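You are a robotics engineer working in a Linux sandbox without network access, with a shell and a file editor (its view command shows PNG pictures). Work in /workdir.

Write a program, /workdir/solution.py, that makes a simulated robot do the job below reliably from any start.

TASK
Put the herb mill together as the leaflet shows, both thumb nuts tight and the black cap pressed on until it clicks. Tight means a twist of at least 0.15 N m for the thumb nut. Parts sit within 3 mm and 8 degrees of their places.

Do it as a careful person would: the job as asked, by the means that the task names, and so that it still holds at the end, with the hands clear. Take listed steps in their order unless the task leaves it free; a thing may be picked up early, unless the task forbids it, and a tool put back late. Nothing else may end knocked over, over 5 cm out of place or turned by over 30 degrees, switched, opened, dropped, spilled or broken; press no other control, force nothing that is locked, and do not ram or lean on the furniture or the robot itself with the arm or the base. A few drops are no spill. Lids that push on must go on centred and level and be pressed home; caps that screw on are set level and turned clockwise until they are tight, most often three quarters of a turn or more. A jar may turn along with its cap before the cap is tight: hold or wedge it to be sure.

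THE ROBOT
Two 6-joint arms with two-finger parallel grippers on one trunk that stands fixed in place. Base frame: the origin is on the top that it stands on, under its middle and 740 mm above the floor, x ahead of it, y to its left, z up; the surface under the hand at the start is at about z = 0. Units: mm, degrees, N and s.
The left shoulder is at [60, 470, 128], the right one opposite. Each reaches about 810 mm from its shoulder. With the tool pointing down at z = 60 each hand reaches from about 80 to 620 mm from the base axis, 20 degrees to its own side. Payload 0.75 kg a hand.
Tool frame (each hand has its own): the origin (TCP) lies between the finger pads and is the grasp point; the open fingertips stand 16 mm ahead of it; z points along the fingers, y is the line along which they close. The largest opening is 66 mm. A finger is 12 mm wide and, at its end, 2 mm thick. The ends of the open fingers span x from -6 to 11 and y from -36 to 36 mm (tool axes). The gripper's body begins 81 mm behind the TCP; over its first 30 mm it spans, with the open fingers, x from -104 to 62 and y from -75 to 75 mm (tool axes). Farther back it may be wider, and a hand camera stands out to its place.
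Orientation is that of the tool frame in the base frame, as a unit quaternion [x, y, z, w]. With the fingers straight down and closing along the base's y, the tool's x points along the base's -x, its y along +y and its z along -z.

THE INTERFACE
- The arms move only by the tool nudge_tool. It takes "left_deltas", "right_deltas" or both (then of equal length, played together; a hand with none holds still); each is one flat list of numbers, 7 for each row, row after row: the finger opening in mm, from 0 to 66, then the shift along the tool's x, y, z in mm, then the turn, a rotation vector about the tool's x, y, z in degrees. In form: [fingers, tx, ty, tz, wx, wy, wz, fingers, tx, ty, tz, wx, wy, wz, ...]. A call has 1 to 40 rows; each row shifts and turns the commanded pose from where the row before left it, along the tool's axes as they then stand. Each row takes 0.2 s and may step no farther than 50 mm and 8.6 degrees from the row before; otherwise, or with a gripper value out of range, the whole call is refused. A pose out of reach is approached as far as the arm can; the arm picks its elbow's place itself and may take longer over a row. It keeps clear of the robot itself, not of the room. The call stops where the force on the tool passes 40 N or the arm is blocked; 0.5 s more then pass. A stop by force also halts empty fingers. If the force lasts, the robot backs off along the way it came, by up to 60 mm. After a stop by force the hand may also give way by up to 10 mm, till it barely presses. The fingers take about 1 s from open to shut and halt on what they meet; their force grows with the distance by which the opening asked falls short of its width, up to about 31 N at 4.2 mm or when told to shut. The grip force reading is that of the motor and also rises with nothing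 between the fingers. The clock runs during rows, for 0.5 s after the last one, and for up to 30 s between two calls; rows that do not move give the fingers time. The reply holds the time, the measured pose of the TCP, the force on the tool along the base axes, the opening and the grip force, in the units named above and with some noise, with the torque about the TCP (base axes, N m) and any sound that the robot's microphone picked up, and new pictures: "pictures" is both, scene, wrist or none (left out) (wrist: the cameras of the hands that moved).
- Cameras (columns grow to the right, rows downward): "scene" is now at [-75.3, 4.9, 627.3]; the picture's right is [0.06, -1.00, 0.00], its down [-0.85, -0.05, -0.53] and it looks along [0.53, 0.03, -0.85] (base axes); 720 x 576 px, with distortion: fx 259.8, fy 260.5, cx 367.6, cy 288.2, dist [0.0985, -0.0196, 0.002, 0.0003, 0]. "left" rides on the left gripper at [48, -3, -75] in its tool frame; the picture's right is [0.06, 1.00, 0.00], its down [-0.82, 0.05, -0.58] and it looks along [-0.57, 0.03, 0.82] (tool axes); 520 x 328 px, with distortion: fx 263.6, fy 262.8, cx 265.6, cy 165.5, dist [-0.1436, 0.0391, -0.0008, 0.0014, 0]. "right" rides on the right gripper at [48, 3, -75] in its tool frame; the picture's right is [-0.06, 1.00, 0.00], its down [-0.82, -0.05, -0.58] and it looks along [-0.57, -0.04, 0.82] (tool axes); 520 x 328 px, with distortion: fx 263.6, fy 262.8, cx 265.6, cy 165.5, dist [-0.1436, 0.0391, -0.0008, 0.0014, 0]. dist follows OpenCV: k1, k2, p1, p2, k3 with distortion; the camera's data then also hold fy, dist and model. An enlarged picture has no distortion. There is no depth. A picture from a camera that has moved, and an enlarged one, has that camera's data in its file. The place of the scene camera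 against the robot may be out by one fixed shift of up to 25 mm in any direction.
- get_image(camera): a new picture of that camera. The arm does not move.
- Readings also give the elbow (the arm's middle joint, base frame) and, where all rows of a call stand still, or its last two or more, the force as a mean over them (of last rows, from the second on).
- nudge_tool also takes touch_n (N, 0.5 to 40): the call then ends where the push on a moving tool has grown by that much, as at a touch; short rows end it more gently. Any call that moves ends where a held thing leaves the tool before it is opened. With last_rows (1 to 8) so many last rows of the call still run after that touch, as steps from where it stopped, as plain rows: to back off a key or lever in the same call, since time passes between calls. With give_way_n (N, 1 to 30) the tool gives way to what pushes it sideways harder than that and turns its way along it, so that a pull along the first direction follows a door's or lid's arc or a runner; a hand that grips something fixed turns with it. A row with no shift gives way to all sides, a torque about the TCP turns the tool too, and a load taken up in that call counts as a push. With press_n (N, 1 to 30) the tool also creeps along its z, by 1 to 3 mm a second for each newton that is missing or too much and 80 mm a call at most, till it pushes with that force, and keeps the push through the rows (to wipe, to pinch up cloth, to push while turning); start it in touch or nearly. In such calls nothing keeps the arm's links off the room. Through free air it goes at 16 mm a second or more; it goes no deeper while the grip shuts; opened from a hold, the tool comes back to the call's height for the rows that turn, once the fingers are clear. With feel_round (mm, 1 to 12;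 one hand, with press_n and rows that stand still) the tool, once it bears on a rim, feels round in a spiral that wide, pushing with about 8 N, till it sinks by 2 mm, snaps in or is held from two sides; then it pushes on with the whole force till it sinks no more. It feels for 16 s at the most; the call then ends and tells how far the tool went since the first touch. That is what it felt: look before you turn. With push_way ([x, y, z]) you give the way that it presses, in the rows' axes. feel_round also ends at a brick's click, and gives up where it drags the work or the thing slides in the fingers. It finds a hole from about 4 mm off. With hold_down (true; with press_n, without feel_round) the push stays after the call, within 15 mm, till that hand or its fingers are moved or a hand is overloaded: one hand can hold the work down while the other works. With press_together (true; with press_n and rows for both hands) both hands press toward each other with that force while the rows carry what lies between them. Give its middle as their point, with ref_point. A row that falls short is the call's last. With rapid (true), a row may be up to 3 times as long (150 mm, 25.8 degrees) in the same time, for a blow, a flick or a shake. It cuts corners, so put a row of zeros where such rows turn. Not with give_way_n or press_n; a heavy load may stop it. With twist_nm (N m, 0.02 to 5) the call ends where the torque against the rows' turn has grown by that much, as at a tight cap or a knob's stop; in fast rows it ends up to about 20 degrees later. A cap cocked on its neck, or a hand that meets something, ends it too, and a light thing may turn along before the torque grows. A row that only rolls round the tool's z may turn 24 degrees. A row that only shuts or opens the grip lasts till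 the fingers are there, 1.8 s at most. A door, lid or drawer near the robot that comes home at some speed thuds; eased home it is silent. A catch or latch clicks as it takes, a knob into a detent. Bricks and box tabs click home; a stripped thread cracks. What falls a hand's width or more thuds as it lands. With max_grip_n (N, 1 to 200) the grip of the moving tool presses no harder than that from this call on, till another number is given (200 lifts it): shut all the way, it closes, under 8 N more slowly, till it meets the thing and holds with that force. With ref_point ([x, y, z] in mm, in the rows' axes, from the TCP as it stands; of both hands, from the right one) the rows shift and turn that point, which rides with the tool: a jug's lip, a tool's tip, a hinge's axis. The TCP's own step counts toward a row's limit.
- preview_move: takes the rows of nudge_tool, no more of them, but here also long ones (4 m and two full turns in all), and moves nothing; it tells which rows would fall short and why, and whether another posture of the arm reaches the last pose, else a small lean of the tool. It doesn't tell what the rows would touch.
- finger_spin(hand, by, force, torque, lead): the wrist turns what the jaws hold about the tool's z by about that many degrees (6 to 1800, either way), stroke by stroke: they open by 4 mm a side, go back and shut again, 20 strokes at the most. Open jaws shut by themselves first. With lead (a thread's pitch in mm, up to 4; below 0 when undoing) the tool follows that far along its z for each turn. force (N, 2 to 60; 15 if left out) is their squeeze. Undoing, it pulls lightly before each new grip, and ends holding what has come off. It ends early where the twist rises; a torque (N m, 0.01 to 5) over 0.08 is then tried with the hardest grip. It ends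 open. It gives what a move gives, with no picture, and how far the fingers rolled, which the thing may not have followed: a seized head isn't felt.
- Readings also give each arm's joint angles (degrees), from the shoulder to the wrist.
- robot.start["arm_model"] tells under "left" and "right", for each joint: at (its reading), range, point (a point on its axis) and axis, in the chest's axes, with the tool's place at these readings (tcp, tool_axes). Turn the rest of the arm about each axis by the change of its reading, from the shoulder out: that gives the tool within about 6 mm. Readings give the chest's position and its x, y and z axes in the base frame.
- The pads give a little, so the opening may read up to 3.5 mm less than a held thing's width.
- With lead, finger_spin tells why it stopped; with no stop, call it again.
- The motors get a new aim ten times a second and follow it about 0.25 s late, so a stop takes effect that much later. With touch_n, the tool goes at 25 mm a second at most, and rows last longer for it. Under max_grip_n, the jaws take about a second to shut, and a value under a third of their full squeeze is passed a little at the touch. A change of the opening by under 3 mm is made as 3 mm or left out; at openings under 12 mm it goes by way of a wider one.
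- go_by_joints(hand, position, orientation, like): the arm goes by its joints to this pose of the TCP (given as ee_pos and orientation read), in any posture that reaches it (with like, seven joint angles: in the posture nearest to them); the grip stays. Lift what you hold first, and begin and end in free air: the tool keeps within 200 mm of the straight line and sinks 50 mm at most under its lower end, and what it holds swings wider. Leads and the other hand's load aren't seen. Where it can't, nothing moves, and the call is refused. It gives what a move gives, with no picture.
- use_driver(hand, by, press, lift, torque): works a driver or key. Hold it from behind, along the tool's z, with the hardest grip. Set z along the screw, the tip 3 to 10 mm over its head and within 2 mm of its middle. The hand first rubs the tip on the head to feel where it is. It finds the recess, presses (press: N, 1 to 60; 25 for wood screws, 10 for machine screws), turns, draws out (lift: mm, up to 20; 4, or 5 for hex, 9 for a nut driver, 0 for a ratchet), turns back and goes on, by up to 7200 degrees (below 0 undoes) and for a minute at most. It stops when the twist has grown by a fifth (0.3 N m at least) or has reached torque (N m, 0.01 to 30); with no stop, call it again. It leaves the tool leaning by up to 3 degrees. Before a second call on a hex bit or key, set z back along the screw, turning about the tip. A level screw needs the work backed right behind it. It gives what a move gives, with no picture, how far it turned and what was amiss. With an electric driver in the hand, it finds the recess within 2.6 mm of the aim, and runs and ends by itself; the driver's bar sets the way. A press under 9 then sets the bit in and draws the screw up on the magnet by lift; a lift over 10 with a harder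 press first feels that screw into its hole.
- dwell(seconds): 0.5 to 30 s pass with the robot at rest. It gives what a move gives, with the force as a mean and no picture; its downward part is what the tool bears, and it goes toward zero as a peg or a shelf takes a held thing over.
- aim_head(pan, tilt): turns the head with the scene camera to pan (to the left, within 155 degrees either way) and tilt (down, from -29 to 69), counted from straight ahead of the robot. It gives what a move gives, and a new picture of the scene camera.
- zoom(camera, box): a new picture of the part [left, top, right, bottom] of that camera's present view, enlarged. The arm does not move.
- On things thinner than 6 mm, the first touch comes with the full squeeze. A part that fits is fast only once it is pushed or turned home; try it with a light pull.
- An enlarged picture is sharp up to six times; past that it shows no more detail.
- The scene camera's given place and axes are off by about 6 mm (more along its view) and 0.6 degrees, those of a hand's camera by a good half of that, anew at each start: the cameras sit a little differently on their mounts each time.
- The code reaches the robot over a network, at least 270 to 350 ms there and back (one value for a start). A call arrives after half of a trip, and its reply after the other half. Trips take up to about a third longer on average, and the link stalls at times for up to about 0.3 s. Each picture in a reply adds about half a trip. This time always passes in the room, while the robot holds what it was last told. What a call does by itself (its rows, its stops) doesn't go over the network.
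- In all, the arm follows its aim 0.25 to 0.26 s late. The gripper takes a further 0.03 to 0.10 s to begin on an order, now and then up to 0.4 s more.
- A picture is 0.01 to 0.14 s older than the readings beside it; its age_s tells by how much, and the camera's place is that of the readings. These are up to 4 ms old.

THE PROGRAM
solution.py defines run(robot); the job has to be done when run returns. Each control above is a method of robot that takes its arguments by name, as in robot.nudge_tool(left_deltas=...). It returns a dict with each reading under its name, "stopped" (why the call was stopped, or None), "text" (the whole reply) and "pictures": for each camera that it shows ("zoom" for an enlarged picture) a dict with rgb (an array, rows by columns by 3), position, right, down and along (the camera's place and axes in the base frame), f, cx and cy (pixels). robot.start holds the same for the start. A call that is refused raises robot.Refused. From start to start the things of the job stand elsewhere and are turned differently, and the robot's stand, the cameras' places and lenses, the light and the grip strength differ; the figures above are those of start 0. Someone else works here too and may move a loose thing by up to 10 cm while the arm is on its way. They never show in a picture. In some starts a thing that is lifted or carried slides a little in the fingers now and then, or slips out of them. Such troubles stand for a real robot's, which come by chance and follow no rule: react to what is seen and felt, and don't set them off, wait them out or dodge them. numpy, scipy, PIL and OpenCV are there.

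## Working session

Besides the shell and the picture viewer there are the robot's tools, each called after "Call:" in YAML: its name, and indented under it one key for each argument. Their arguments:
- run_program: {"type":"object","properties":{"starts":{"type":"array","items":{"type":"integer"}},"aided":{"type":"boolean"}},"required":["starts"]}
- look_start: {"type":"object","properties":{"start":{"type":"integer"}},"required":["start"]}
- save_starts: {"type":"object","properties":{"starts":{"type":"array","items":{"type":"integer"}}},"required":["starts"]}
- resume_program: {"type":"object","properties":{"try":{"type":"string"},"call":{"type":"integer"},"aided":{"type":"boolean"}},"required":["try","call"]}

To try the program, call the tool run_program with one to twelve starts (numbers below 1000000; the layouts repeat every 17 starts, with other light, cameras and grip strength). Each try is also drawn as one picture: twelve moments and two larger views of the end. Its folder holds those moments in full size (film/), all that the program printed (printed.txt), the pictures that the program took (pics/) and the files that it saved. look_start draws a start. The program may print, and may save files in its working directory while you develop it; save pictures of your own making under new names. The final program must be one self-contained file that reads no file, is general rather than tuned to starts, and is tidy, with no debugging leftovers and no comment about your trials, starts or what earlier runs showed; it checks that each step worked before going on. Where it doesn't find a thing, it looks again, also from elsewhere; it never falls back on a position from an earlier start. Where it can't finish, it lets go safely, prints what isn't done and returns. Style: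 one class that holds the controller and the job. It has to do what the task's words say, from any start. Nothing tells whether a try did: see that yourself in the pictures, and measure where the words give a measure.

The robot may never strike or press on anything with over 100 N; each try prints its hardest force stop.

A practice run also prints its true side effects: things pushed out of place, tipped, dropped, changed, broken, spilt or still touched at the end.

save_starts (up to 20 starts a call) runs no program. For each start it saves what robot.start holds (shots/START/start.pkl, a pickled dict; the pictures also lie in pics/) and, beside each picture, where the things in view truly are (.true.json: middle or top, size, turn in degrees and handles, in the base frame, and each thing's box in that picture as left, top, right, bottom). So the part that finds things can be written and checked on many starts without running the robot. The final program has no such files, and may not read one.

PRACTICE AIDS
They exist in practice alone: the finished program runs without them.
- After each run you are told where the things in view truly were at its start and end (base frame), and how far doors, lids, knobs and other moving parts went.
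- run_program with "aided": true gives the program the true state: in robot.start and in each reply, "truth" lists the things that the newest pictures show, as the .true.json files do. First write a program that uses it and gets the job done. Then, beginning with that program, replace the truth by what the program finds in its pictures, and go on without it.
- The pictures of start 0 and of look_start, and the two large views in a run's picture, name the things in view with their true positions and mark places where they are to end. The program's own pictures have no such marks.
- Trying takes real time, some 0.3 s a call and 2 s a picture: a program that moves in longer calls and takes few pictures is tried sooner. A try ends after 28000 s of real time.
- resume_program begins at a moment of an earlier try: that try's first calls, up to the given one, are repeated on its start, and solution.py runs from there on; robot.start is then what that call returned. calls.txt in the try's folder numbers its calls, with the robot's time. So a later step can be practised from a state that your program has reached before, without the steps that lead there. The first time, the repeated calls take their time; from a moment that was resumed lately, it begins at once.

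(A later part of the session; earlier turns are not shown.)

```bash
cd /workdir; cat runs/009_start0/out.txt
```

```text
zero1 
 [[-1.1 -1.2 -1.2 -1.2 -1.2 -1.2 -1.1 -1.1 -1.1 -1.1 -1.1 -1.1]
 [-0.8 -0.7 -0.5 -0.4 -0.3 -0.2  0.   0.1  0.1  0.2  0.3  0.4]
 [-1.1 -1.2 -1.2 -1.3 -1.3 -1.4 -1.6 -1.6 -1.6 -1.6 -1.6 -1.6]
 [ 0.3  0.3  0.3  0.3  0.3  0.3  0.3  0.3  0.3  0.3  0.3  0.3]
 [-0.  -0.  -0.  -0.   0.1  0.1  0.1  0.1  0.1  0.1  0.1  0.1]
 [ 0.   0.   0.   0.   0.   0.   0.   0.   0.   0.   0.   0. ]] 
 [[ 0.   0.   0.   0.  -0.1 -0.1 -0.1 -0.1 -0.1 -0.1 -0.1 -0.1]
 [ 0.   0.   0.   0.   0.   0.  -0.1 -0.1 -0.1 -0.1 -0.1 -0.1]
 [ 0.   0.1  0.1  0.1  0.1  0.2  0.2  0.2  0.2  0.2  0.2  0.3]
 [ 0.   0.   0.   0.   0.   0.   0.   0.   0.   0.   0.   0. ]
 [ 0.  -0.1 -0.1 -0.1 -0.1 -0.1 -0.1 -0.1 -0.1 -0.1 -0.1 -0.1]
 [ 0.   0.   0.   0.   0.   0.   0.   0.   0.   0.   0.   0. ]]
zero10 
 [[-1.1 -0.9 -0.9 -0.8 -0.8 -0.8 -0.7 -1. ]
 [ 0.5  0.8  0.9  1.   1.1  1.2  1.3  1.3]
 [-1.6 -1.7 -1.6 -1.5 -1.5 -1.4 -1.3 -1.1]
 [ 0.3  0.3  0.3  0.3  0.3  0.3  0.3  0.3]
 [ 0.1  0.1  0.1  0.   0.   0.   0.   0. ]
 [ 0.   0.   0.   0.1  0.1  0.1  0.1  0.1]] 
 [[ 0.  -0.1 -0.1 -0.1 -0.1 -0.1 -0.1 -0.1]
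 [ 0.  -0.1 -0.1 -0.1 -0.1 -0.1 -0.2 -0.2]
 [ 0.   0.   0.   0.   0.1  0.1  0.1  0.1]
 [ 0.   0.   0.   0.   0.   0.   0.   0. ]
 [ 0.   0.   0.   0.   0.   0.  -0.1 -0.1]
 [ 0.   0.   0.   0.  -0.1 -0.1 -0.1 -0.1]]
tiny 
 [[-1.  -1.  -1.  -1.  -0.9 -0.9 -0.9 -0.9 -0.9 -0.9 -0.9 -0.9]
 [ 1.3  1.3  1.3  1.3  1.4  1.4  1.4  1.4  1.4  1.4  1.4  1.5]
 [-1.1 -1.  -1.  -1.  -1.  -0.9 -0.9 -0.9 -0.8 -0.8 -0.8 -0.8]
 [ 0.3  0.3  0.3  0.3  0.3  0.3  0.3  0.3  0.2  0.2  0.2  0.2]
 [ 0.   0.   0.   0.   0.   0.   0.   0.  -0.1 -0.1 -0.1 -0.1]
 [ 0.1  0.1  0.1  0.1  0.1  0.1  0.1  0.1  0.1  0.1  0.1  0.1]] 
 [[ 0.   0.   0.   0.  -0.1 -0.1 -0.1 -0.1 -0.1 -0.1 -0.1 -0.1]
 [ 0.   0.   0.   0.   0.   0.   0.   0.   0.   0.   0.   0. ]
 [ 0.   0.   0.   0.   0.   0.   0.   0.   0.   0.   0.   0. ]
 [ 0.   0.   0.   0.   0.   0.   0.   0.   0.   0.   0.   0. ]
 [ 0.   0.   0.   0.   0.   0.   0.   0.   0.   0.   0.   0. ]
 [ 0.   0.   0.   0.   0.   0.   0.   0.   0.   0.   0.   0. ]]
cycle 
 [[ 0.1  0.   0.2 -0.2  0.  -1.2  0.1 -0.5 -0.8 -0.4 -0.1  0.6]
 [ 0.3  0.  -0.1  0.2  0.   1.5 -0.2  0.4  0.7  0.4  0.1 -0.5]
 [ 2.9  3.5  3.9  3.2  3.6  0.7  4.9  2.9  2.5  2.7  3.1  4.7]
 [ 0.  -0.1 -0.1 -0.1 -0.2  0.1 -0.3 -0.1 -0.1 -0.1 -0.3 -0.5]
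 [-0.2 -0.3 -0.3 -0.2 -0.3  0.1 -0.3 -0.2 -0.2 -0.2 -0.4 -0.4]
 [ 0.1  0.1  0.1  0.1  0.2  0.3  0.2  0.2  0.2  0.1  0.1  0.2]] 
 [[ 0.   0.   0.   0.   0.   0.   0.   0.   0.   0.   0.   0. ]
 [ 0.   0.   0.   0.   0.   0.   0.   0.   0.   0.   0.   0. ]
 [ 0.  -0.1 -0.2 -0.1 -0.1  0.4 -0.2  0.1  0.1  0.1  0.1 -0.2]
 [ 0.   0.1  0.2  0.2  0.1  0.1  0.1  0.1  0.1  0.2  0.2  0.2]
 [ 0.  -0.1 -0.1  0.   0.   0.   0.  -0.1 -0.1 -0.1 -0.3 -0.2]
 [ 0.   0.   0.   0.   0.1  0.1  0.1  0.1  0.1  0.   0.   0. ]]
cycle slow 
 [[-0.4 -0.3 -0.4 -0.5 -1.2 -0.9 -1.3 -1.3]
 [ 0.9  0.7  0.9  0.9  1.6  1.2  1.9  2.1]
 [ 2.1  2.2  2.5  2.   0.4  2.6  1.1  0.4]
 [-0.  -0.1 -0.  -0.1  0.1 -0.1 -0.  -0. ]
 [-0.1 -0.2 -0.1 -0.2  0.1 -0.2  0.   0. ]
 [ 0.1  0.1  0.1  0.1  0.2  0.1  0.2  0.2]] 
 [[ 0.   0.   0.   0.   0.   0.   0.   0. ]
 [ 0.   0.   0.  -0.1 -0.1 -0.1 -0.2 -0.2]
 [ 0.   0.   0.   0.1  0.4  0.1  0.4  0.5]
 [ 0.   0.   0.   0.   0.   0.   0.   0. ]
 [ 0.  -0.1  0.  -0.1 -0.1  0.  -0.2 -0.3]
 [ 0.   0.   0.   0.   0.   0.   0.   0. ]]
dwell 
 [[-1.3 -1.4 -1.5 -1.6 -1.6 -1.6]
 [ 2.3  2.4  2.4  2.6  2.7  2.7]
 [ 0.2  0.  -0.1 -0.3 -0.4 -0.5]
 [-0.  -0.  -0.   0.1  0.1  0.1]
 [ 0.   0.   0.   0.1  0.1  0.1]
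 [ 0.2  0.2  0.2  0.2  0.2  0.2]] 
 [[ 0.   0.   0.   0.   0.  -0.1]
 [ 0.   0.   0.   0.  -0.1 -0.1]
 [ 0.   0.   0.1  0.1  0.1  0.2]
 [ 0.   0.   0.   0.   0.   0. ]
 [ 0.   0.   0.   0.   0.   0. ]
 [ 0.   0.   0.   0.   0.   0. ]]
joints 
 [[-1.6 -1.6 -1.5 -1.5 -1.5 -1.5 -1.4 -1.4]
 [ 3.   2.8  2.7  2.7  2.6  2.5  2.5  2.1]
 [-7.5 -7.8 -7.7 -7.7 -7.7 -7.7 -7.7 -7.7]
 [ 1.   1.1  1.1  1.1  1.1  1.1  1.1  1.1]
 [ 0.7  0.8  0.8  0.8  0.8  0.8  0.8  0.8]
 [ 0.2  0.2  0.2  0.2  0.2  0.2  0.2  0.2]] 
 [[ 0.   0.   0.   0.1  0.1  0.1  0.1  0.1]
 [ 0.   0.1  0.1  0.1  0.1  0.1  0.1  0.1]
 [ 0.   0.  -0.1 -0.1 -0.1 -0.1 -0.1 -0.1]
 [ 0.   0.   0.   0.   0.   0.   0.   0. ]
 [ 0.   0.   0.   0.   0.   0.   0.   0.1]
 [ 0.   0.1  0.1  0.1  0.1  0.1  0.1  0.1]]
```

```bash
cd /workdir/dev; cat > t10.py <<'E'
from arm import *
from mont import *
np.set_printoptions(precision=3,suppress=True,linewidth=220)
L=pickle.load(open('/workdir/runs/006_start0/log.pkl','rb'))['log']
for l in L:
    if l.get('tag') in('ownl66','ozl66','p_spindle_22','p_nut_50'):
        for k,p in l['reply']['pictures'].items(): print(l['tag'],l['args'],{a:b for a,b in p.items() if a!='rgb'},p['rgb'].shape)
L=pickle.load(open('/workdir/runs/003_start0/log.pkl','rb'))['log']
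for l in L:
    if l.get('tag')=='mill':
        for k,p in l['reply']['pictures'].items(): print(l['tag'],l['args'],{a:b for a,b in p.items() if a!='rgb'},p['rgb'].shape)
import pickle
g,out=pickle.load(open('mv3.pkl','rb')); print({k:round(float(v),2) for k,v in g.items()})
print({n:{k:round(float(v),2) for k,v in g.items()} for n,g in pickle.load(open('parts0.pkl','rb')).items()})
E
python3 t10.py; python3 mont.py ../runs/006_start0 gripF 2 780
```

```text
ownl66 {'camera': 'left'} {'position': array([230.7, 327.8, 323.9]), 'right': array([-0.063,  0.998, -0.008]), 'down': array([0.817, 0.056, 0.574]), 'along': array([ 0.574,  0.029, -0.819]), 'f': 263.6, 'cx': 265.6, 'cy': 165.5, 'fy': 262.8, 'dist': array([-0.144,  0.039, -0.001,  0.001,  0.   ]), 'model': 'radial', 'age_s': 0.041} (328, 520, 3)
ozl66 {'camera': 'left', 'box': [135.0, 90.0, 395.0, 254.0]} {'position': array([230.7, 327.8, 323.9]), 'right': array([-0.063,  0.998, -0.008]), 'down': array([0.817, 0.056, 0.574]), 'along': array([ 0.573,  0.029, -0.819]), 'f': 497.8, 'cx': 262.0, 'cy': 150.0, 'age_s': 0.037} (327, 520, 3)
p_spindle_22 {'camera': 'left', 'box': [0.0, 0.0, 253.79132079943133, 160.0837561965644]} {'position': array([130.2, 191.1, 264. ]), 'right': array([0.091, 0.992, 0.089]), 'down': array([ 0.551, -0.125,  0.825]), 'along': array([ 0.83 , -0.026, -0.558]), 'f': 463.5, 'cx': 540.7, 'cy': 336.5, 'age_s': 0.042} (327, 520, 3)
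p_nut_50 {'camera': 'right', 'box': [220.2164427920926, 95.264661549316, 312.83014025795126, 153.6825322585499]} {'position': array([ 351.7, -372.8,  177.8]), 'right': array([-0.281,  0.96 ,  0.017]), 'down': array([0.73 , 0.203, 0.652]), 'along': array([ 0.623,  0.196, -0.758]), 'f': 1448.0, 'cx': 255.2, 'cy': 392.1, 'age_s': 0.036} (327, 520, 3)
p_nut_50 {'camera': 'right', 'box': [221.64396155338, 93.28786894591309, 314.0604953720955, 151.58137489310286]} {'position': array([ 348.4, -276.1,  178.6]), 'right': array([-0.443,  0.896,  0.013]), 'down': array([0.68 , 0.326, 0.656]), 'along': array([ 0.584,  0.3  , -0.754]), 'f': 1448.0, 'cx': 247.6, 'cy': 403.7, 'age_s': 0.021} (327, 520, 3)
mill {'camera': 'scene', 'box': [304.0, 220.0, 424.0, 316.0]} {'position': array([-75.3,   4.9, 627.3]), 'right': array([ 0.057, -0.998,  0.   ]), 'down': array([-0.849, -0.049, -0.526]), 'along': array([ 0.525,  0.03 , -0.85 ]), 'f': 1567.4, 'cx': 381.4, 'cy': 410.0, 'age_s': 0.03} (579, 720, 3)
{'a': 53.98, 'b': 76.0, 'h': 67.11, 't': 9.21, 'so': 27.86, 'si': 23.5, 'sh': 74.5, 'ch': 1.0, 'lr': 19.51, 'lz': 67.44, 'br': 9.34, 'bz': 67.83, 'bh': 3.83, 'bc': 1.8, 's': 59.91, 'pr': 8.62, 'pr2': 8.07, 'ph': 75.28, 'sr': 3.14, 'st': 88.0, 'bx0': -77.87, 'bx1': 55.82, 'by': 56.02, 'bt': 6.53, 'wx0': -47.45, 'wx1': 49.68, 'wy0': 30.14, 'wy1': 45.13, 'lin': 50.0, 'tx': 11.93, 'ty': 78.18, 'tz': 2.14, 'ox': 0.0, 'lx': -47.0}
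{'ring': {'r': 23.0, 'h': 20.0, 'c': 0.98, 'r1': 17.38, 'r2': 12.88, 'z2': 11.81, 'r3': 16.5}, 'lid': {'r': 37.0, 't': 3.06, 'rb': 12.09, 'h': 15.0, 'c': 0.06, 'rh': 5.16}, 'collar': {'r': 17.0, 'h': 10.0, 'rh': 5.32, 'c': 1.24}, 'nut': {'r': 12.0, 'h': 14.0, 'rh': 3.38, 'c': 0.0}, 'cap': {'r': 9.0, 'h': 15.0, 'z': 11.44, 'rt': 5.1}, 'hopper': {'rs': 28.1, 'zs': 12.13, 'rn': 20.74, 'zn': 12.41, 'r': 36.1, 'z': 35.9, 'h': 48.0, 'ri': 33.1, 'rb': 10.31, 'rh': 4.9, 'zb': 36.0, 'hb': 48.11, 'w': 2.79, 'hw': 45.69, 'zw': 42.0, 'e': 60.0, 're': 9.55, 't': 5.86, 'rhe': 3.18}, 'box': {'x0': -37.29, 'x1': 52.5, 'y': 27.48, 'h': 38.04, 'f': 9.26, 'b': 5.77, 'w': 4.04, 'fl': 3.0, 'yf': 29.24, 'hf': 38.0, 'rk': 7.64, 'k0': -52.5, 'k1': -43.75, 'rn': 3.93, 'zk': 19.22}}
```

View /workdir/m.png

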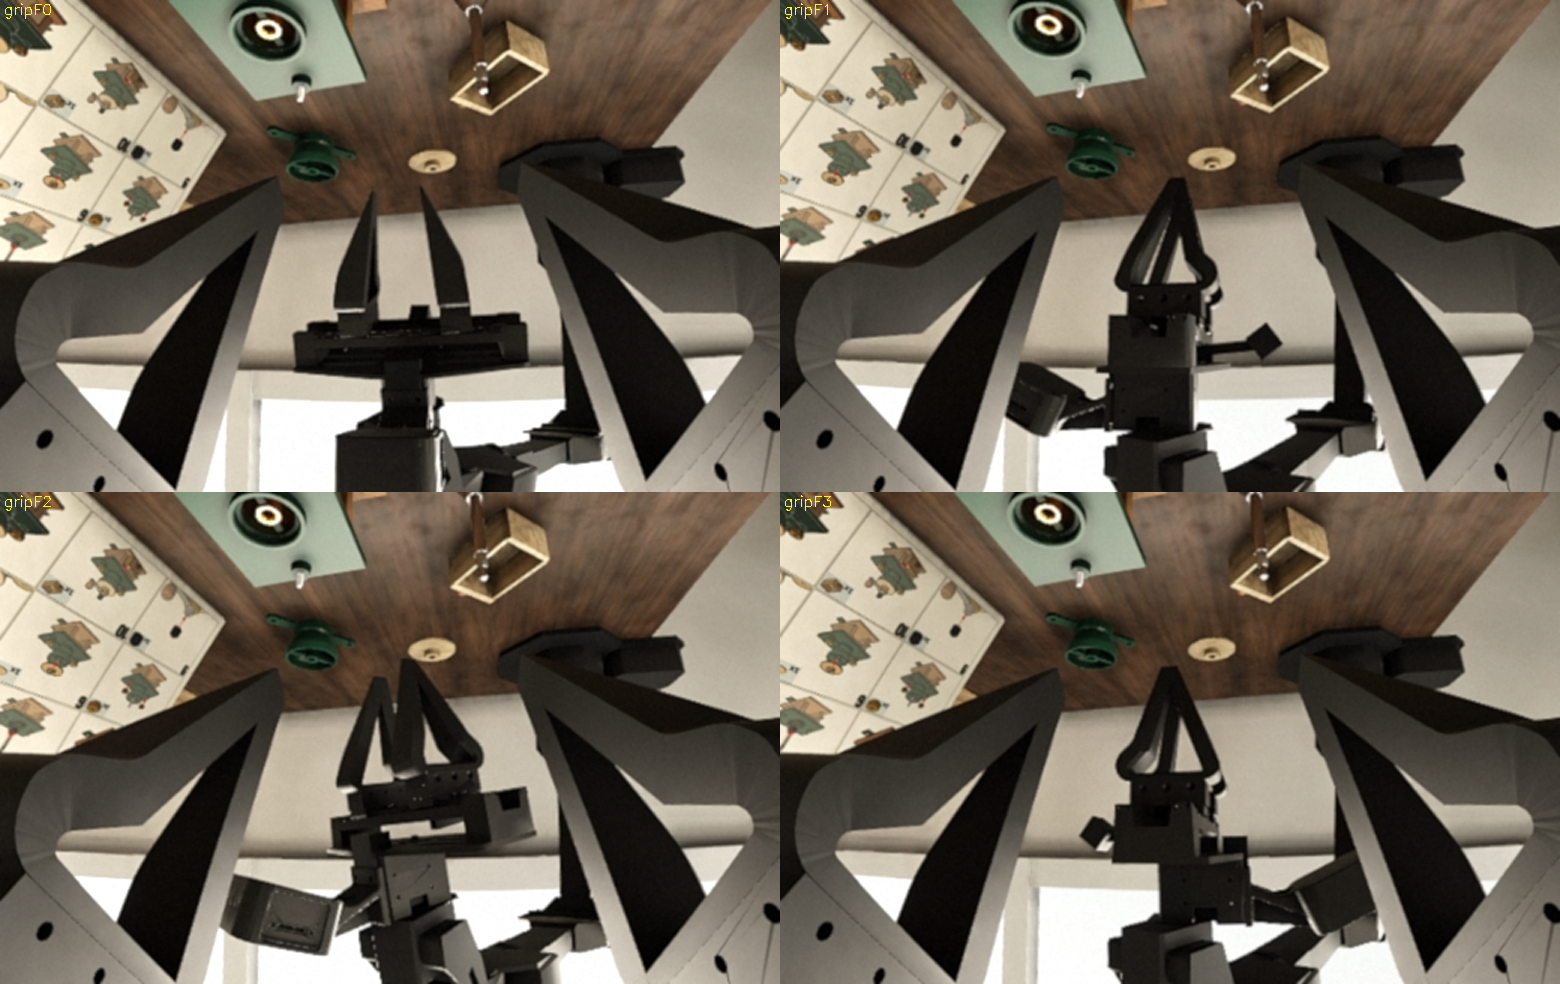

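```bash
mkdir -p /workdir/dev/src; cd /workdir/dev/src
cat > 10_geometry.py <<'E'
"""Put the herb mill together with two soft arms, guided by their cameras.

Things are found by fitting edge models of them to the pictures. All poses are
4 x 4 matrices in the mill's frame: the origin lies on the table under the
spindle, x points away from the robot and z up. Units are mm, degrees and N.
"""
from itertools import product
from types import SimpleNamespace as Record

import cv2
import numpy as np
from scipy.optimize import least_squares
from scipy.spatial.transform import Rotation

UP = np.array([0.0, 0.0, 1.0])
HOME = np.eye(4)


# ------------------------------------------------------------------ poses

def turn(vector):
    return cv2.Rodrigues(np.radians(np.asarray(vector, float)))[0]


def rotvec(pose):
    return Rotation.from_matrix(pose[:3, :3]).as_rotvec(degrees=True)


def frame(place=(0, 0, 0), axes=None):
    pose = np.eye(4)
    pose[:3, 3] = place
    if axes is not None:
        pose[:3, :3] = axes
    return pose


def upright(place, yaw=0.0):
    return frame(place, turn(UP * yaw))


def inverse(pose):
    return frame(-pose[:3, :3].T @ pose[:3, 3], pose[:3, :3].T)


def carry(pose, points):
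    return np.asarray(points, float) @ pose[:3, :3].T + pose[:3, 3]


def shifted(pose, change):
    """The pose moved by change[:3] and turned about its origin by change[3:]."""
    return frame(pose[:3, 3] + change[:3], turn(change[3:6]) @ pose[:3, :3])


def difference(pose, other):
    """The change that takes the other pose to this one."""
    return np.r_[pose[:3, 3] - other[:3, 3], rotvec(pose @ inverse(other))]


def raised(pose, height):
    return frame(UP * height) @ pose


def pointing(yaw, lean):
    """Tool axes with the fingers down, leaning forward in the direction yaw."""
    return turn(UP * yaw) @ turn([0, -lean, 0]) @ np.diag([-1.0, 1.0, -1.0])


def heading(vector):
    return np.degrees(np.arctan2(vector[1], vector[0]))


def slant(pose):
    return np.degrees(np.arccos(np.clip(pose[2, 2], -1, 1)))


def wrap(angle, period=360):
    return (angle + period / 2) % period - period / 2


def norm(vectors):
    return np.linalg.norm(vectors, axis=-1)


def unit(vectors):
    return vectors / (norm(vectors)[..., None] + 1e-12)


# ----------------------------------------------------------------- shapes
# A loft is a stack of closed rings of corners; a solid is a set of lofts.

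def lathe(profile, at=(0, 0), sides=40, phase=0):
    angle = np.radians(phase + np.arange(sides) * 360 / sides)
    return np.array([np.c_[at[0] + r * np.cos(angle), at[1] + r * np.sin(angle), np.full(sides, z)]
                     for r, z in profile])


def oblong(x0, x1, y0, y1, z):
    return [(x0, y0, z), (x1, y0, z), (x1, y1, z), (x0, y1, z)]


def closed(*rings):
    rings = np.array(rings, float)
    ends = [np.tile(ring.mean(0), (len(ring), 1)) for ring in (rings[0], rings[-1])]
    return np.array([ends[0], *rings, ends[1]])


def prism(corners, z0, z1):
    return closed(*[np.c_[corners, np.full(len(corners), z)] for z in (z0, z1)])


def block(x0, x1, y0, y1, z0, z1):
    return closed(oblong(x0, x1, y0, y1, z0), oblong(x0, x1, y0, y1, z1))


def tongue(start, end, radius):
    """The outline of a strip along x with a round end."""
    angle = np.linspace(-np.pi / 2, np.pi / 2, 11)
    return np.r_[np.c_[end + radius * np.cos(angle), radius * np.sin(angle)],
                 [(start, radius), (start, -radius)]]


def mirrored(loft):
    return (loft * [1, -1, 1])[:, ::-1]


def solid(lofts, spacing=1.0, counts=None):
    """The faces of the lofts, and points along their edges with the normals to both sides."""
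    faces, normals, edges = [], [], []
    for rings in lofts:
        beside = np.roll(rings, -1, 1)
        quads = np.stack([rings[:-1], beside[:-1], beside[1:], rings[1:]], 2)
        normal = unit(np.cross(quads[:, :, 2] - quads[:, :, 0], quads[:, :, 3] - quads[:, :, 1]))
        first = normal[-1:] if np.allclose(rings[0], rings[-1]) else -normal[:1]
        faces.append(quads.reshape(-1, 4, 3))
        normals.append(normal.reshape(-1, 3))
        for ends, other in ((beside[:-1], np.r_[first, normal[:-1]]), (rings[1:], np.roll(normal, 1, 1))):
            edges.append(np.stack([rings[:-1], ends, other, normal], 2).reshape(-1, 4, 3))
    edges = np.concatenate(edges)
    length = norm(edges[:, 1] - edges[:, 0])
    bend = np.sum(edges[:, 2] * edges[:, 3], 1)
    if counts is None:
        counts = np.maximum(1, np.round(length / spacing)).astype(int) * ((length > 1e-6) & (bend < 0.99999))
    index = np.repeat(np.arange(len(edges)), counts)
    share = (np.arange(len(index)) - (np.cumsum(counts) - counts)[index] + 0.5) / counts[index]
    start, end, left, right = edges[index].transpose(1, 0, 2)
    return Record(faces=np.concatenate(faces), normals=np.concatenate(normals), counts=counts,
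                  points=start + (end - start) * share[:, None], along=unit(end - start),
                  left=left, right=right, crease=bend[index] < 0.88, length=length[index] / counts[index])


def surface(shape, spacing=3.0):
    """Points spread over the faces of a solid."""
    points = []
    for a, b, c, d in shape.faces:
        u, v = (np.linspace(0, 1, 2 + int(max(norm(p), norm(q)) / spacing))
                for p, q in ((b - a, c - d), (d - a, c - b)))
        near, far = a + u[:, None] * (b - a), d + u[:, None] * (c - d)
        points.append((near + v[:, None, None] * (far - near)).reshape(-1, 3))
    points = np.concatenate(points)
    return points[np.unique(np.round(points / spacing * 1.2), axis=0, return_index=True)[1]]


def hidden(shape, eye, points):
    """Which of the points the solid hides from the eye."""
    front = np.sum((eye - shape.faces[:, 0]) * shape.normals, 1) > 0
    faces, normals, rays = (a.astype(np.float32) for a in
                            (shape.faces[front] - eye, shape.normals[front], points - eye))
    hit = rays @ normals.T - np.sum(faces[:, 0] * normals, 1) < -0.25
    for k in range(4):
        hit &= rays @ np.cross(faces[:, k], faces[:, (k + 1) % 4]).T <= 1e-3
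    return hit.any(1)


E
cat > 30_vision.py <<'E'
# ----------------------------------------------------------------- vision

def make_view(picture):
    """A picture with its lens; the tone is a log colour that edges are sought in."""
    u, _, v = np.linalg.svd(np.array([picture["right"], picture["down"], picture["along"]], float).T)
    rgb = picture["rgb"]
    return Record(rgb=rgb, tone=np.log(cv2.GaussianBlur(rgb.astype(np.float32), (0, 0), 0.9) + 25),
                  pose=frame(picture["position"], u @ v), size=np.array(rgb.shape[1::-1]), maps={},
                  f=np.array([picture["f"], picture.get("fy", picture["f"])]),
                  c=np.array([picture["cx"], picture["cy"]]), dist=picture.get("dist"))


def project(view, points):
    """Pixels of points that are given in the camera's frame."""
    flat = points[..., :2] / np.maximum(points[..., 2:], 1.0)
    if view.dist is not None:
        k1, k2, p1, p2 = view.dist[:4]
        x, y = flat[..., 0], flat[..., 1]
        r = np.minimum(x * x + y * y, 2.5)
        scale = 1 + k1 * r + k2 * r * r
        flat = np.stack([x * scale + 2 * p1 * x * y + p2 * (r + 2 * x * x),
                         y * scale + p1 * (r + 2 * y * y) + 2 * p2 * x * y], -1)
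    return flat * view.f + view.c


def outline(view, camera, shape, pose, others=(), whole=False):
    """The indices of the edge points that the camera sees past the other solids."""
    eye = carry(inverse(pose), camera[:3, 3])
    rays = eye - shape.points
    left, right = np.sum(rays * shape.left, 1) > 0, np.sum(rays * shape.right, 1) > 0
    seen = np.flatnonzero((left != right) | (shape.crease & left))
    if not whole:
        points = carry(inverse(camera) @ pose, shape.points[seen])
        pixels = project(view, points)
        seen = seen[(points[:, 2] > 15) & np.all((pixels > 3) & (pixels < view.size - 4), 1)]
    for other, place in [(shape, pose), *others]:
        back = inverse(place)
        seen = seen[~hidden(other, carry(back, camera[:3, 3]), carry(back @ pose, shape.points[seen]))]
    return seen


def edge_pixels(view, relative, shape, seen):
    """Pixels of edge points, the edges' normals there and the length that each stands for."""
    pixels = project(view, carry(relative, shape.points[seen]))
    along = project(view, carry(relative, shape.points[seen] + 0.5 * shape.along[seen])) - pixels
    return pixels, unit(along)[:, ::-1] * [-1, 1], 2 * norm(along) * shape.length[seen]


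def edge_strength(gradient):
    return np.clip((gradient - 0.012) / 0.05, 0, 1)


def edge_maps(view, slack):
    """For eight directions, how strong an edge lies within the slack of each pixel."""
    if slack not in view.maps:
        gx, gy = (cv2.Sobel(view.tone, cv2.CV_32F, *way) / 8 for way in ((1, 0), (0, 1)))
        xx, xy, yy = (gx * gx).sum(2), (gx * gy).sum(2), (gy * gy).sum(2)
        angle = 0.5 * np.arctan2(2 * xy, xx - yy)
        strength = edge_strength(np.sqrt(xx + yy)) * np.hypot(xx - yy, 2 * xy) / (xx + yy + 1e-9)
        disc = cv2.getStructuringElement(cv2.MORPH_ELLIPSE, (2 * slack + 1,) * 2)
        maps = [cv2.GaussianBlur(cv2.dilate(strength * np.cos(angle - np.float32(k * np.pi / 8)) ** 8, disc),
                                 (0, 0), 0.5 + slack / 2) for k in range(8)]
        view.maps = {slack: np.array([maps[k] - 0.5 * maps[(k + 4) % 8] for k in range(8)])}
    return view.maps[slack]


def sweep(view, camera, shape, pose, shifts, slack, others=(), count=90):
    """The best of the shifts of a solid, and how well its edges fit the picture at each."""
    relative = inverse(camera) @ pose
    seen = outline(view, camera, shape, pose, others, whole=True)
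    if len(seen) < 8:
        return np.zeros(len(shifts))
    _, normals, lengths = edge_pixels(view, relative, shape, seen)
    total = np.cumsum(lengths)
    picked = np.searchsorted(total, (np.arange(count) * 0.618034 % 1) * total[-1])
    ways = np.round(np.arctan2(normals[picked, 1], normals[picked, 0]) * 8 / np.pi).astype(int) % 8
    points = carry(relative, shape.points[seen[picked]]).astype(np.float32)
    moves = (shifts @ camera[:3, :3]).astype(np.float32)
    maps, scores, alive = edge_maps(view, slack), np.zeros(len(shifts)), np.arange(len(shifts))
    for stage in (slice(0, 13), slice(13, count)):
        pixels = np.round(project(view, points[stage] + moves[alive, None])).astype(int)
        inside = np.clip(pixels, 0, view.size - 1)
        values = maps[ways[stage], inside[..., 1], inside[..., 0]] * np.all(inside == pixels, -1)
        scores[alive] += values.sum(1) / count
        alive = np.argsort(-scores)[:max(60, len(shifts) // 10)]
    return scores


def grid(reach, step, axes=np.eye(3)[:2]):
    """A square of shifts in the plane of two axes."""
    steps = np.arange(-reach, reach + step / 2, step)
    return (steps[:, None, None] * axes[0] + steps[:, None] * axes[1]).reshape(-1, 3)


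def match(view, relative, shape, seen, reach):
    """For each edge point the nearby edge in the picture; and the share that lies right on one."""
    pixels, normals, lengths = edge_pixels(view, relative, shape, seen)
    steps = np.arange(-np.ceil(2 * reach) - 2, np.ceil(2 * reach) + 3)
    profile = 0
    for aside in (-1.5, 0, 1.5):
        at = (pixels + aside * normals[:, ::-1] * [1, -1])[:, None] + steps[:, None] * normals[:, None]
        profile = profile + cv2.remap(view.tone, at.astype(np.float32), None, cv2.INTER_LINEAR,
                                      borderMode=cv2.BORDER_REPLICATE) / 3
    gradient = norm(profile[:, 2:] - profile[:, :-2]) / 2
    before, here, after = gradient[:, :-2], gradient[:, 1:-1], gradient[:, 2:]
    offsets = steps[2:-2] + np.clip((before - after) / np.minimum(2 * (before - 2 * here + after), -1e-9), -0.5, 0.5)
    strength = edge_strength(here) * (here > before) * (here >= after)
    likely = strength * np.exp(-0.5 * (offsets / reach) ** 2)
    best = (np.arange(len(seen)), likely.argmax(1))
    weights = np.minimum(lengths, 6) / 6
    support = np.max(strength * (np.abs(offsets) < 1.5), 1)
    return Record(pixels=pixels + normals * offsets[best][:, None], normals=normals, weights=likely[best] * weights,
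                  quality=np.sum(weights * support) / max(weights.sum(), 1e-9))


def fit(scene, spread, reaches=(8, 6, 4, 3, 2, 1.5, 1.5)):
    """Fit parameters, expected within the spread of zero, to the edges in the pictures.

    scene(parameters) lists (view, camera, shape, pose, solids in the way).
    """
    spread = np.array(spread, float)
    x, hessian = np.zeros(len(spread)), np.diag(spread ** -2)

    def misses(values):
        return np.concatenate([
            np.sum((project(view, carry(inverse(camera) @ pose, shape.points[points])) - m.pixels) * m.normals, 1)
            for (view, camera, shape, pose, _), points, m in zip(scene(values), seen, found) if m])

    for stage, reach in enumerate(reaches):
        items = scene(x)
        if stage % 3 == 0:
            seen = [outline(*item) for item in items]
        found = [match(view, inverse(camera) @ pose, shape, points, reach) if len(points) > 3 else None
                 for (view, camera, shape, pose, _), points in zip(items, seen)]
        if not any(found):
            break
        miss, trust = misses(x), np.concatenate([m.weights for m in found if m])
        slopes = np.stack([(misses(x + 0.01 * way) - miss) / 0.01 for way in np.eye(len(x))], 1)
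        step = np.zeros(len(x))
        for _ in range(4):
            weights = trust / (1 + ((miss + slopes @ step) / (0.4 * reach)) ** 2) / 4
            hessian = slopes.T @ (slopes * weights[:, None]) + np.diag(spread ** -2)
            step = -np.linalg.solve(hessian, slopes.T @ (weights * miss) + x / spread ** 2)
        x = x + step
    return Record(x=x, quality=[m.quality if m else 0.0 for m in found], covariance=np.linalg.inv(hessian))


def resect(view, camera, shape, reach, others=()):
    """Find a camera's pose from a solid at the origin, which may appear off by reach (mm)."""
    middle = shape.points.mean(0)
    way = unit(middle - camera[:3, 3])
    pixel = norm(middle - camera[:3, 3]) / view.f[0]
    best = (-1, camera)
    if reach > 8 * pixel:
        shifts = grid(reach, 3 * pixel, unit(np.cross(way, camera[:3, :2].T)))
        for roll, nearer in product((-5, 0, 5) if reach > 20 else (0,), (-15, 0, 15) if reach > 20 else (0,)):
            trial = shifted(camera, np.r_[way * nearer, way * roll])
            scores = sweep(view, trial, shape, HOME, shifts, 3, others, 150)
            best = max(best, (scores.max(), frame(-shifts[scores.argmax()]) @ trial), key=lambda b: b[0])
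    result = fit(lambda x: [(view, shifted(best[1], x), shape, HOME, others)], [20] * 3 + [4] * 3,
                 (10, 8, 6, 5, 4, 3, 2, 1.5, 1.5))
    return Record(pose=shifted(best[1], result.x), quality=result.quality[0], covariance=result.covariance)


E
cat > 40_arm.py <<'E'
# --------------------------------------------------------------- the arms

SIDES = {"left": 1, "right": -1}
SHOULDER = np.array([60.0, 470.0, 128.0])
UPPER_ARM, FOREARM, HAND = np.array([59.55, 300.0]), 300.0, 199.7
LINKS = np.array([(0, 0, 0), (59.55, 0, 300), (200, 0, 0), (100, 0, 0), (104.7, 0, 0), (95, 0, 0)])
FLANGE = np.array([[0.0, 0, 1], [0, 1, 0], [-1, 0, 0]])
JOINT_LOW = np.array([-100, -90, 10, -100, 15, -160])
JOINT_HIGH = np.array([150, 64, 170, 100, 118, 160])
STIFFNESS = np.array([43, 265, 227, 78, 37, 10.4])      # N m per radian


def chain(side, q):
    """The tool's pose in the base frame, with each joint's place and axis."""
    sign = SIDES[side]
    axes, place, points, ways = np.eye(3), SHOULDER * [1, sign, 1], [], []
    for way, angle, link in zip(([0, 0, -sign], [0, 1, 0], [0, 1, 0], [-sign, 0, 0], [0, 1, 0], [-sign, 0, 0]),
                                q - [0, 0, 90, 0, 0, 0], LINKS):
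        points.append(place)
        ways.append(axes @ way)
        axes = axes @ turn(np.multiply(way, angle))
        place = place + axes @ link
    return Record(pose=frame(place, axes @ FLANGE), points=np.array(points), axes=np.array(ways))


def joints_for(side, pose):
    """The joint angles that give a pose in the base frame, or that come nearest to it."""
    sign = SIDES[side]
    wrist = pose[:3, 3] - HAND * pose[:3, 2] - SHOULDER * [1, sign, 1]
    out, span, upper = norm(wrist[:2]), norm(wrist), norm(UPPER_ARM)
    rise = np.arctan2(wrist[2], out) + np.arccos(np.clip(
        (upper ** 2 + span ** 2 - FOREARM ** 2) / (2 * upper * span), -1, 1))
    shoulder = heading(UPPER_ARM) - np.degrees(rise)
    pitch = -heading([out - upper * np.cos(rise), wrist[2] - upper * np.sin(rise)])
    rest = (turn(UP * heading(wrist)) @ turn([0, pitch, 0])).T @ pose[:3, :3] @ FLANGE.T
    return np.array([-sign * heading(wrist), shoulder, pitch - shoulder + 90,
                     -sign * heading([-rest[2, 0], rest[1, 0]]), np.degrees(np.arccos(np.clip(rest[0, 0], -1, 1))),
                     -sign * heading([rest[0, 2], rest[0, 1]])])


def within_limits(q):
    return bool(np.all((q > JOINT_LOW) & (q < JOINT_HIGH)) and q[2] > 22)


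def jacobian(side, q, point=(0, 0, 0)):
    """How a point of the tool shifts (mm) and turns (degrees) for a degree of each joint."""
    arm = chain(side, q)
    return np.r_[np.radians(np.cross(arm.axes, carry(arm.pose, point) - arm.points)).T, arm.axes.T]


def gravity(side, q):
    """The torque (N m) that the arm's weight puts on each joint."""
    arm = chain(side, q)
    p = arm.points
    centres = [0.25 * p[1] + 0.75 * p[2], (p[2] + p[3]) / 2, (p[3] + p[4]) / 2, (p[4] + p[5]) / 2,
               carry(arm.pose, [-8, 0, -95])]
    torque = np.zeros(6)
    for link, (mass, centre) in enumerate(zip((0.8, 0.32, 0.41, 0.12, 0.75), centres), 2):
        torque[:link] += mass * 9.81e-3 * np.sum(arm.axes * np.cross(UP, centre - p), 1)[:link]
    return torque


E
cd ..; python3 - <<'E'
import pickle,json,numpy as np
for s in range(17):
    t={x['name']:x for x in json.load(open(f'/workdir/shots/{s}/pics/000_scene.true.json'))['things']}
    print(s,t.get('leaflet',{}).get('centre'),t.get('leaflet',{}).get('yaw'),t.get('leaflet',{}).get('size'),t.get('spindle rest',{}).get('centre'),t.get('spindle rest',{}).get('yaw'))
E
python3 mont.py ../runs/003_start0 v0,v2,v4,v6,v7,mill 3 520
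```

```text
0 [627.0, 25.0, 133.0] -91.0 [420.0, 193.0, 265.0] [420.0, -130.0, 11.0] -90.0
1 None None None None None
2 [600.0, 7.0, 133.0] -80.0 [420.0, 193.0, 265.0] [420.0, -130.0, 11.0] -90.0
3 [631.0, -1.0, 133.0] -88.0 [420.0, 193.0, 265.0] [420.0, -130.0, 11.0] -90.0
4 [639.0, 30.0, 133.0] -90.0 [420.0, 193.0, 265.0] [420.0, -130.0, 11.0] -90.0
5 None None None None None
6 [582.0, 97.0, 133.0] -90.0 [420.0, 193.0, 265.0] None None
7 [586.0, 128.0, 133.0] -95.0 [420.0, 193.0, 265.0] [420.0, -130.0, 11.0] -90.0
8 [741.0, 80.0, 133.0] 90.0 [420.0, 193.0, 265.0] [270.0, -80.0, 11.0] -90.0
9 [639.0, 30.0, 133.0] -90.0 [420.0, 193.0, 265.0] [420.0, -130.0, 11.0] -90.0
10 [616.0, 100.0, 133.0] -84.0 [420.0, 193.0, 265.0] None None
11 [569.0, -21.0, 133.0] -91.0 [420.0, 193.0, 265.0] [370.0, -130.0, 11.0] -90.0
12 [580.0, 144.0, 133.0] -103.0 [420.0, 193.0, 265.0] [420.0, -130.0, 11.0] -90.0
13 [628.0, 156.0, 133.0] -95.0 [420.0, 193.0, 265.0] [420.0, -80.0, 11.0] -90.0
14 [592.0, 71.0, 133.0] -91.0 [420.0, 193.0, 265.0] [370.0, -80.0, 11.0] -90.0
15 [609.0, 6.0, 133.0] -93.0 [420.0, 193.0, 265.0] [420.0, -80.0, 11.0] -90.0
16 [639.0, 30.0, 133.0] -90.0 [420.0, 193.0, 265.0] [420.0, -130.0, 11.0] -90.0
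```

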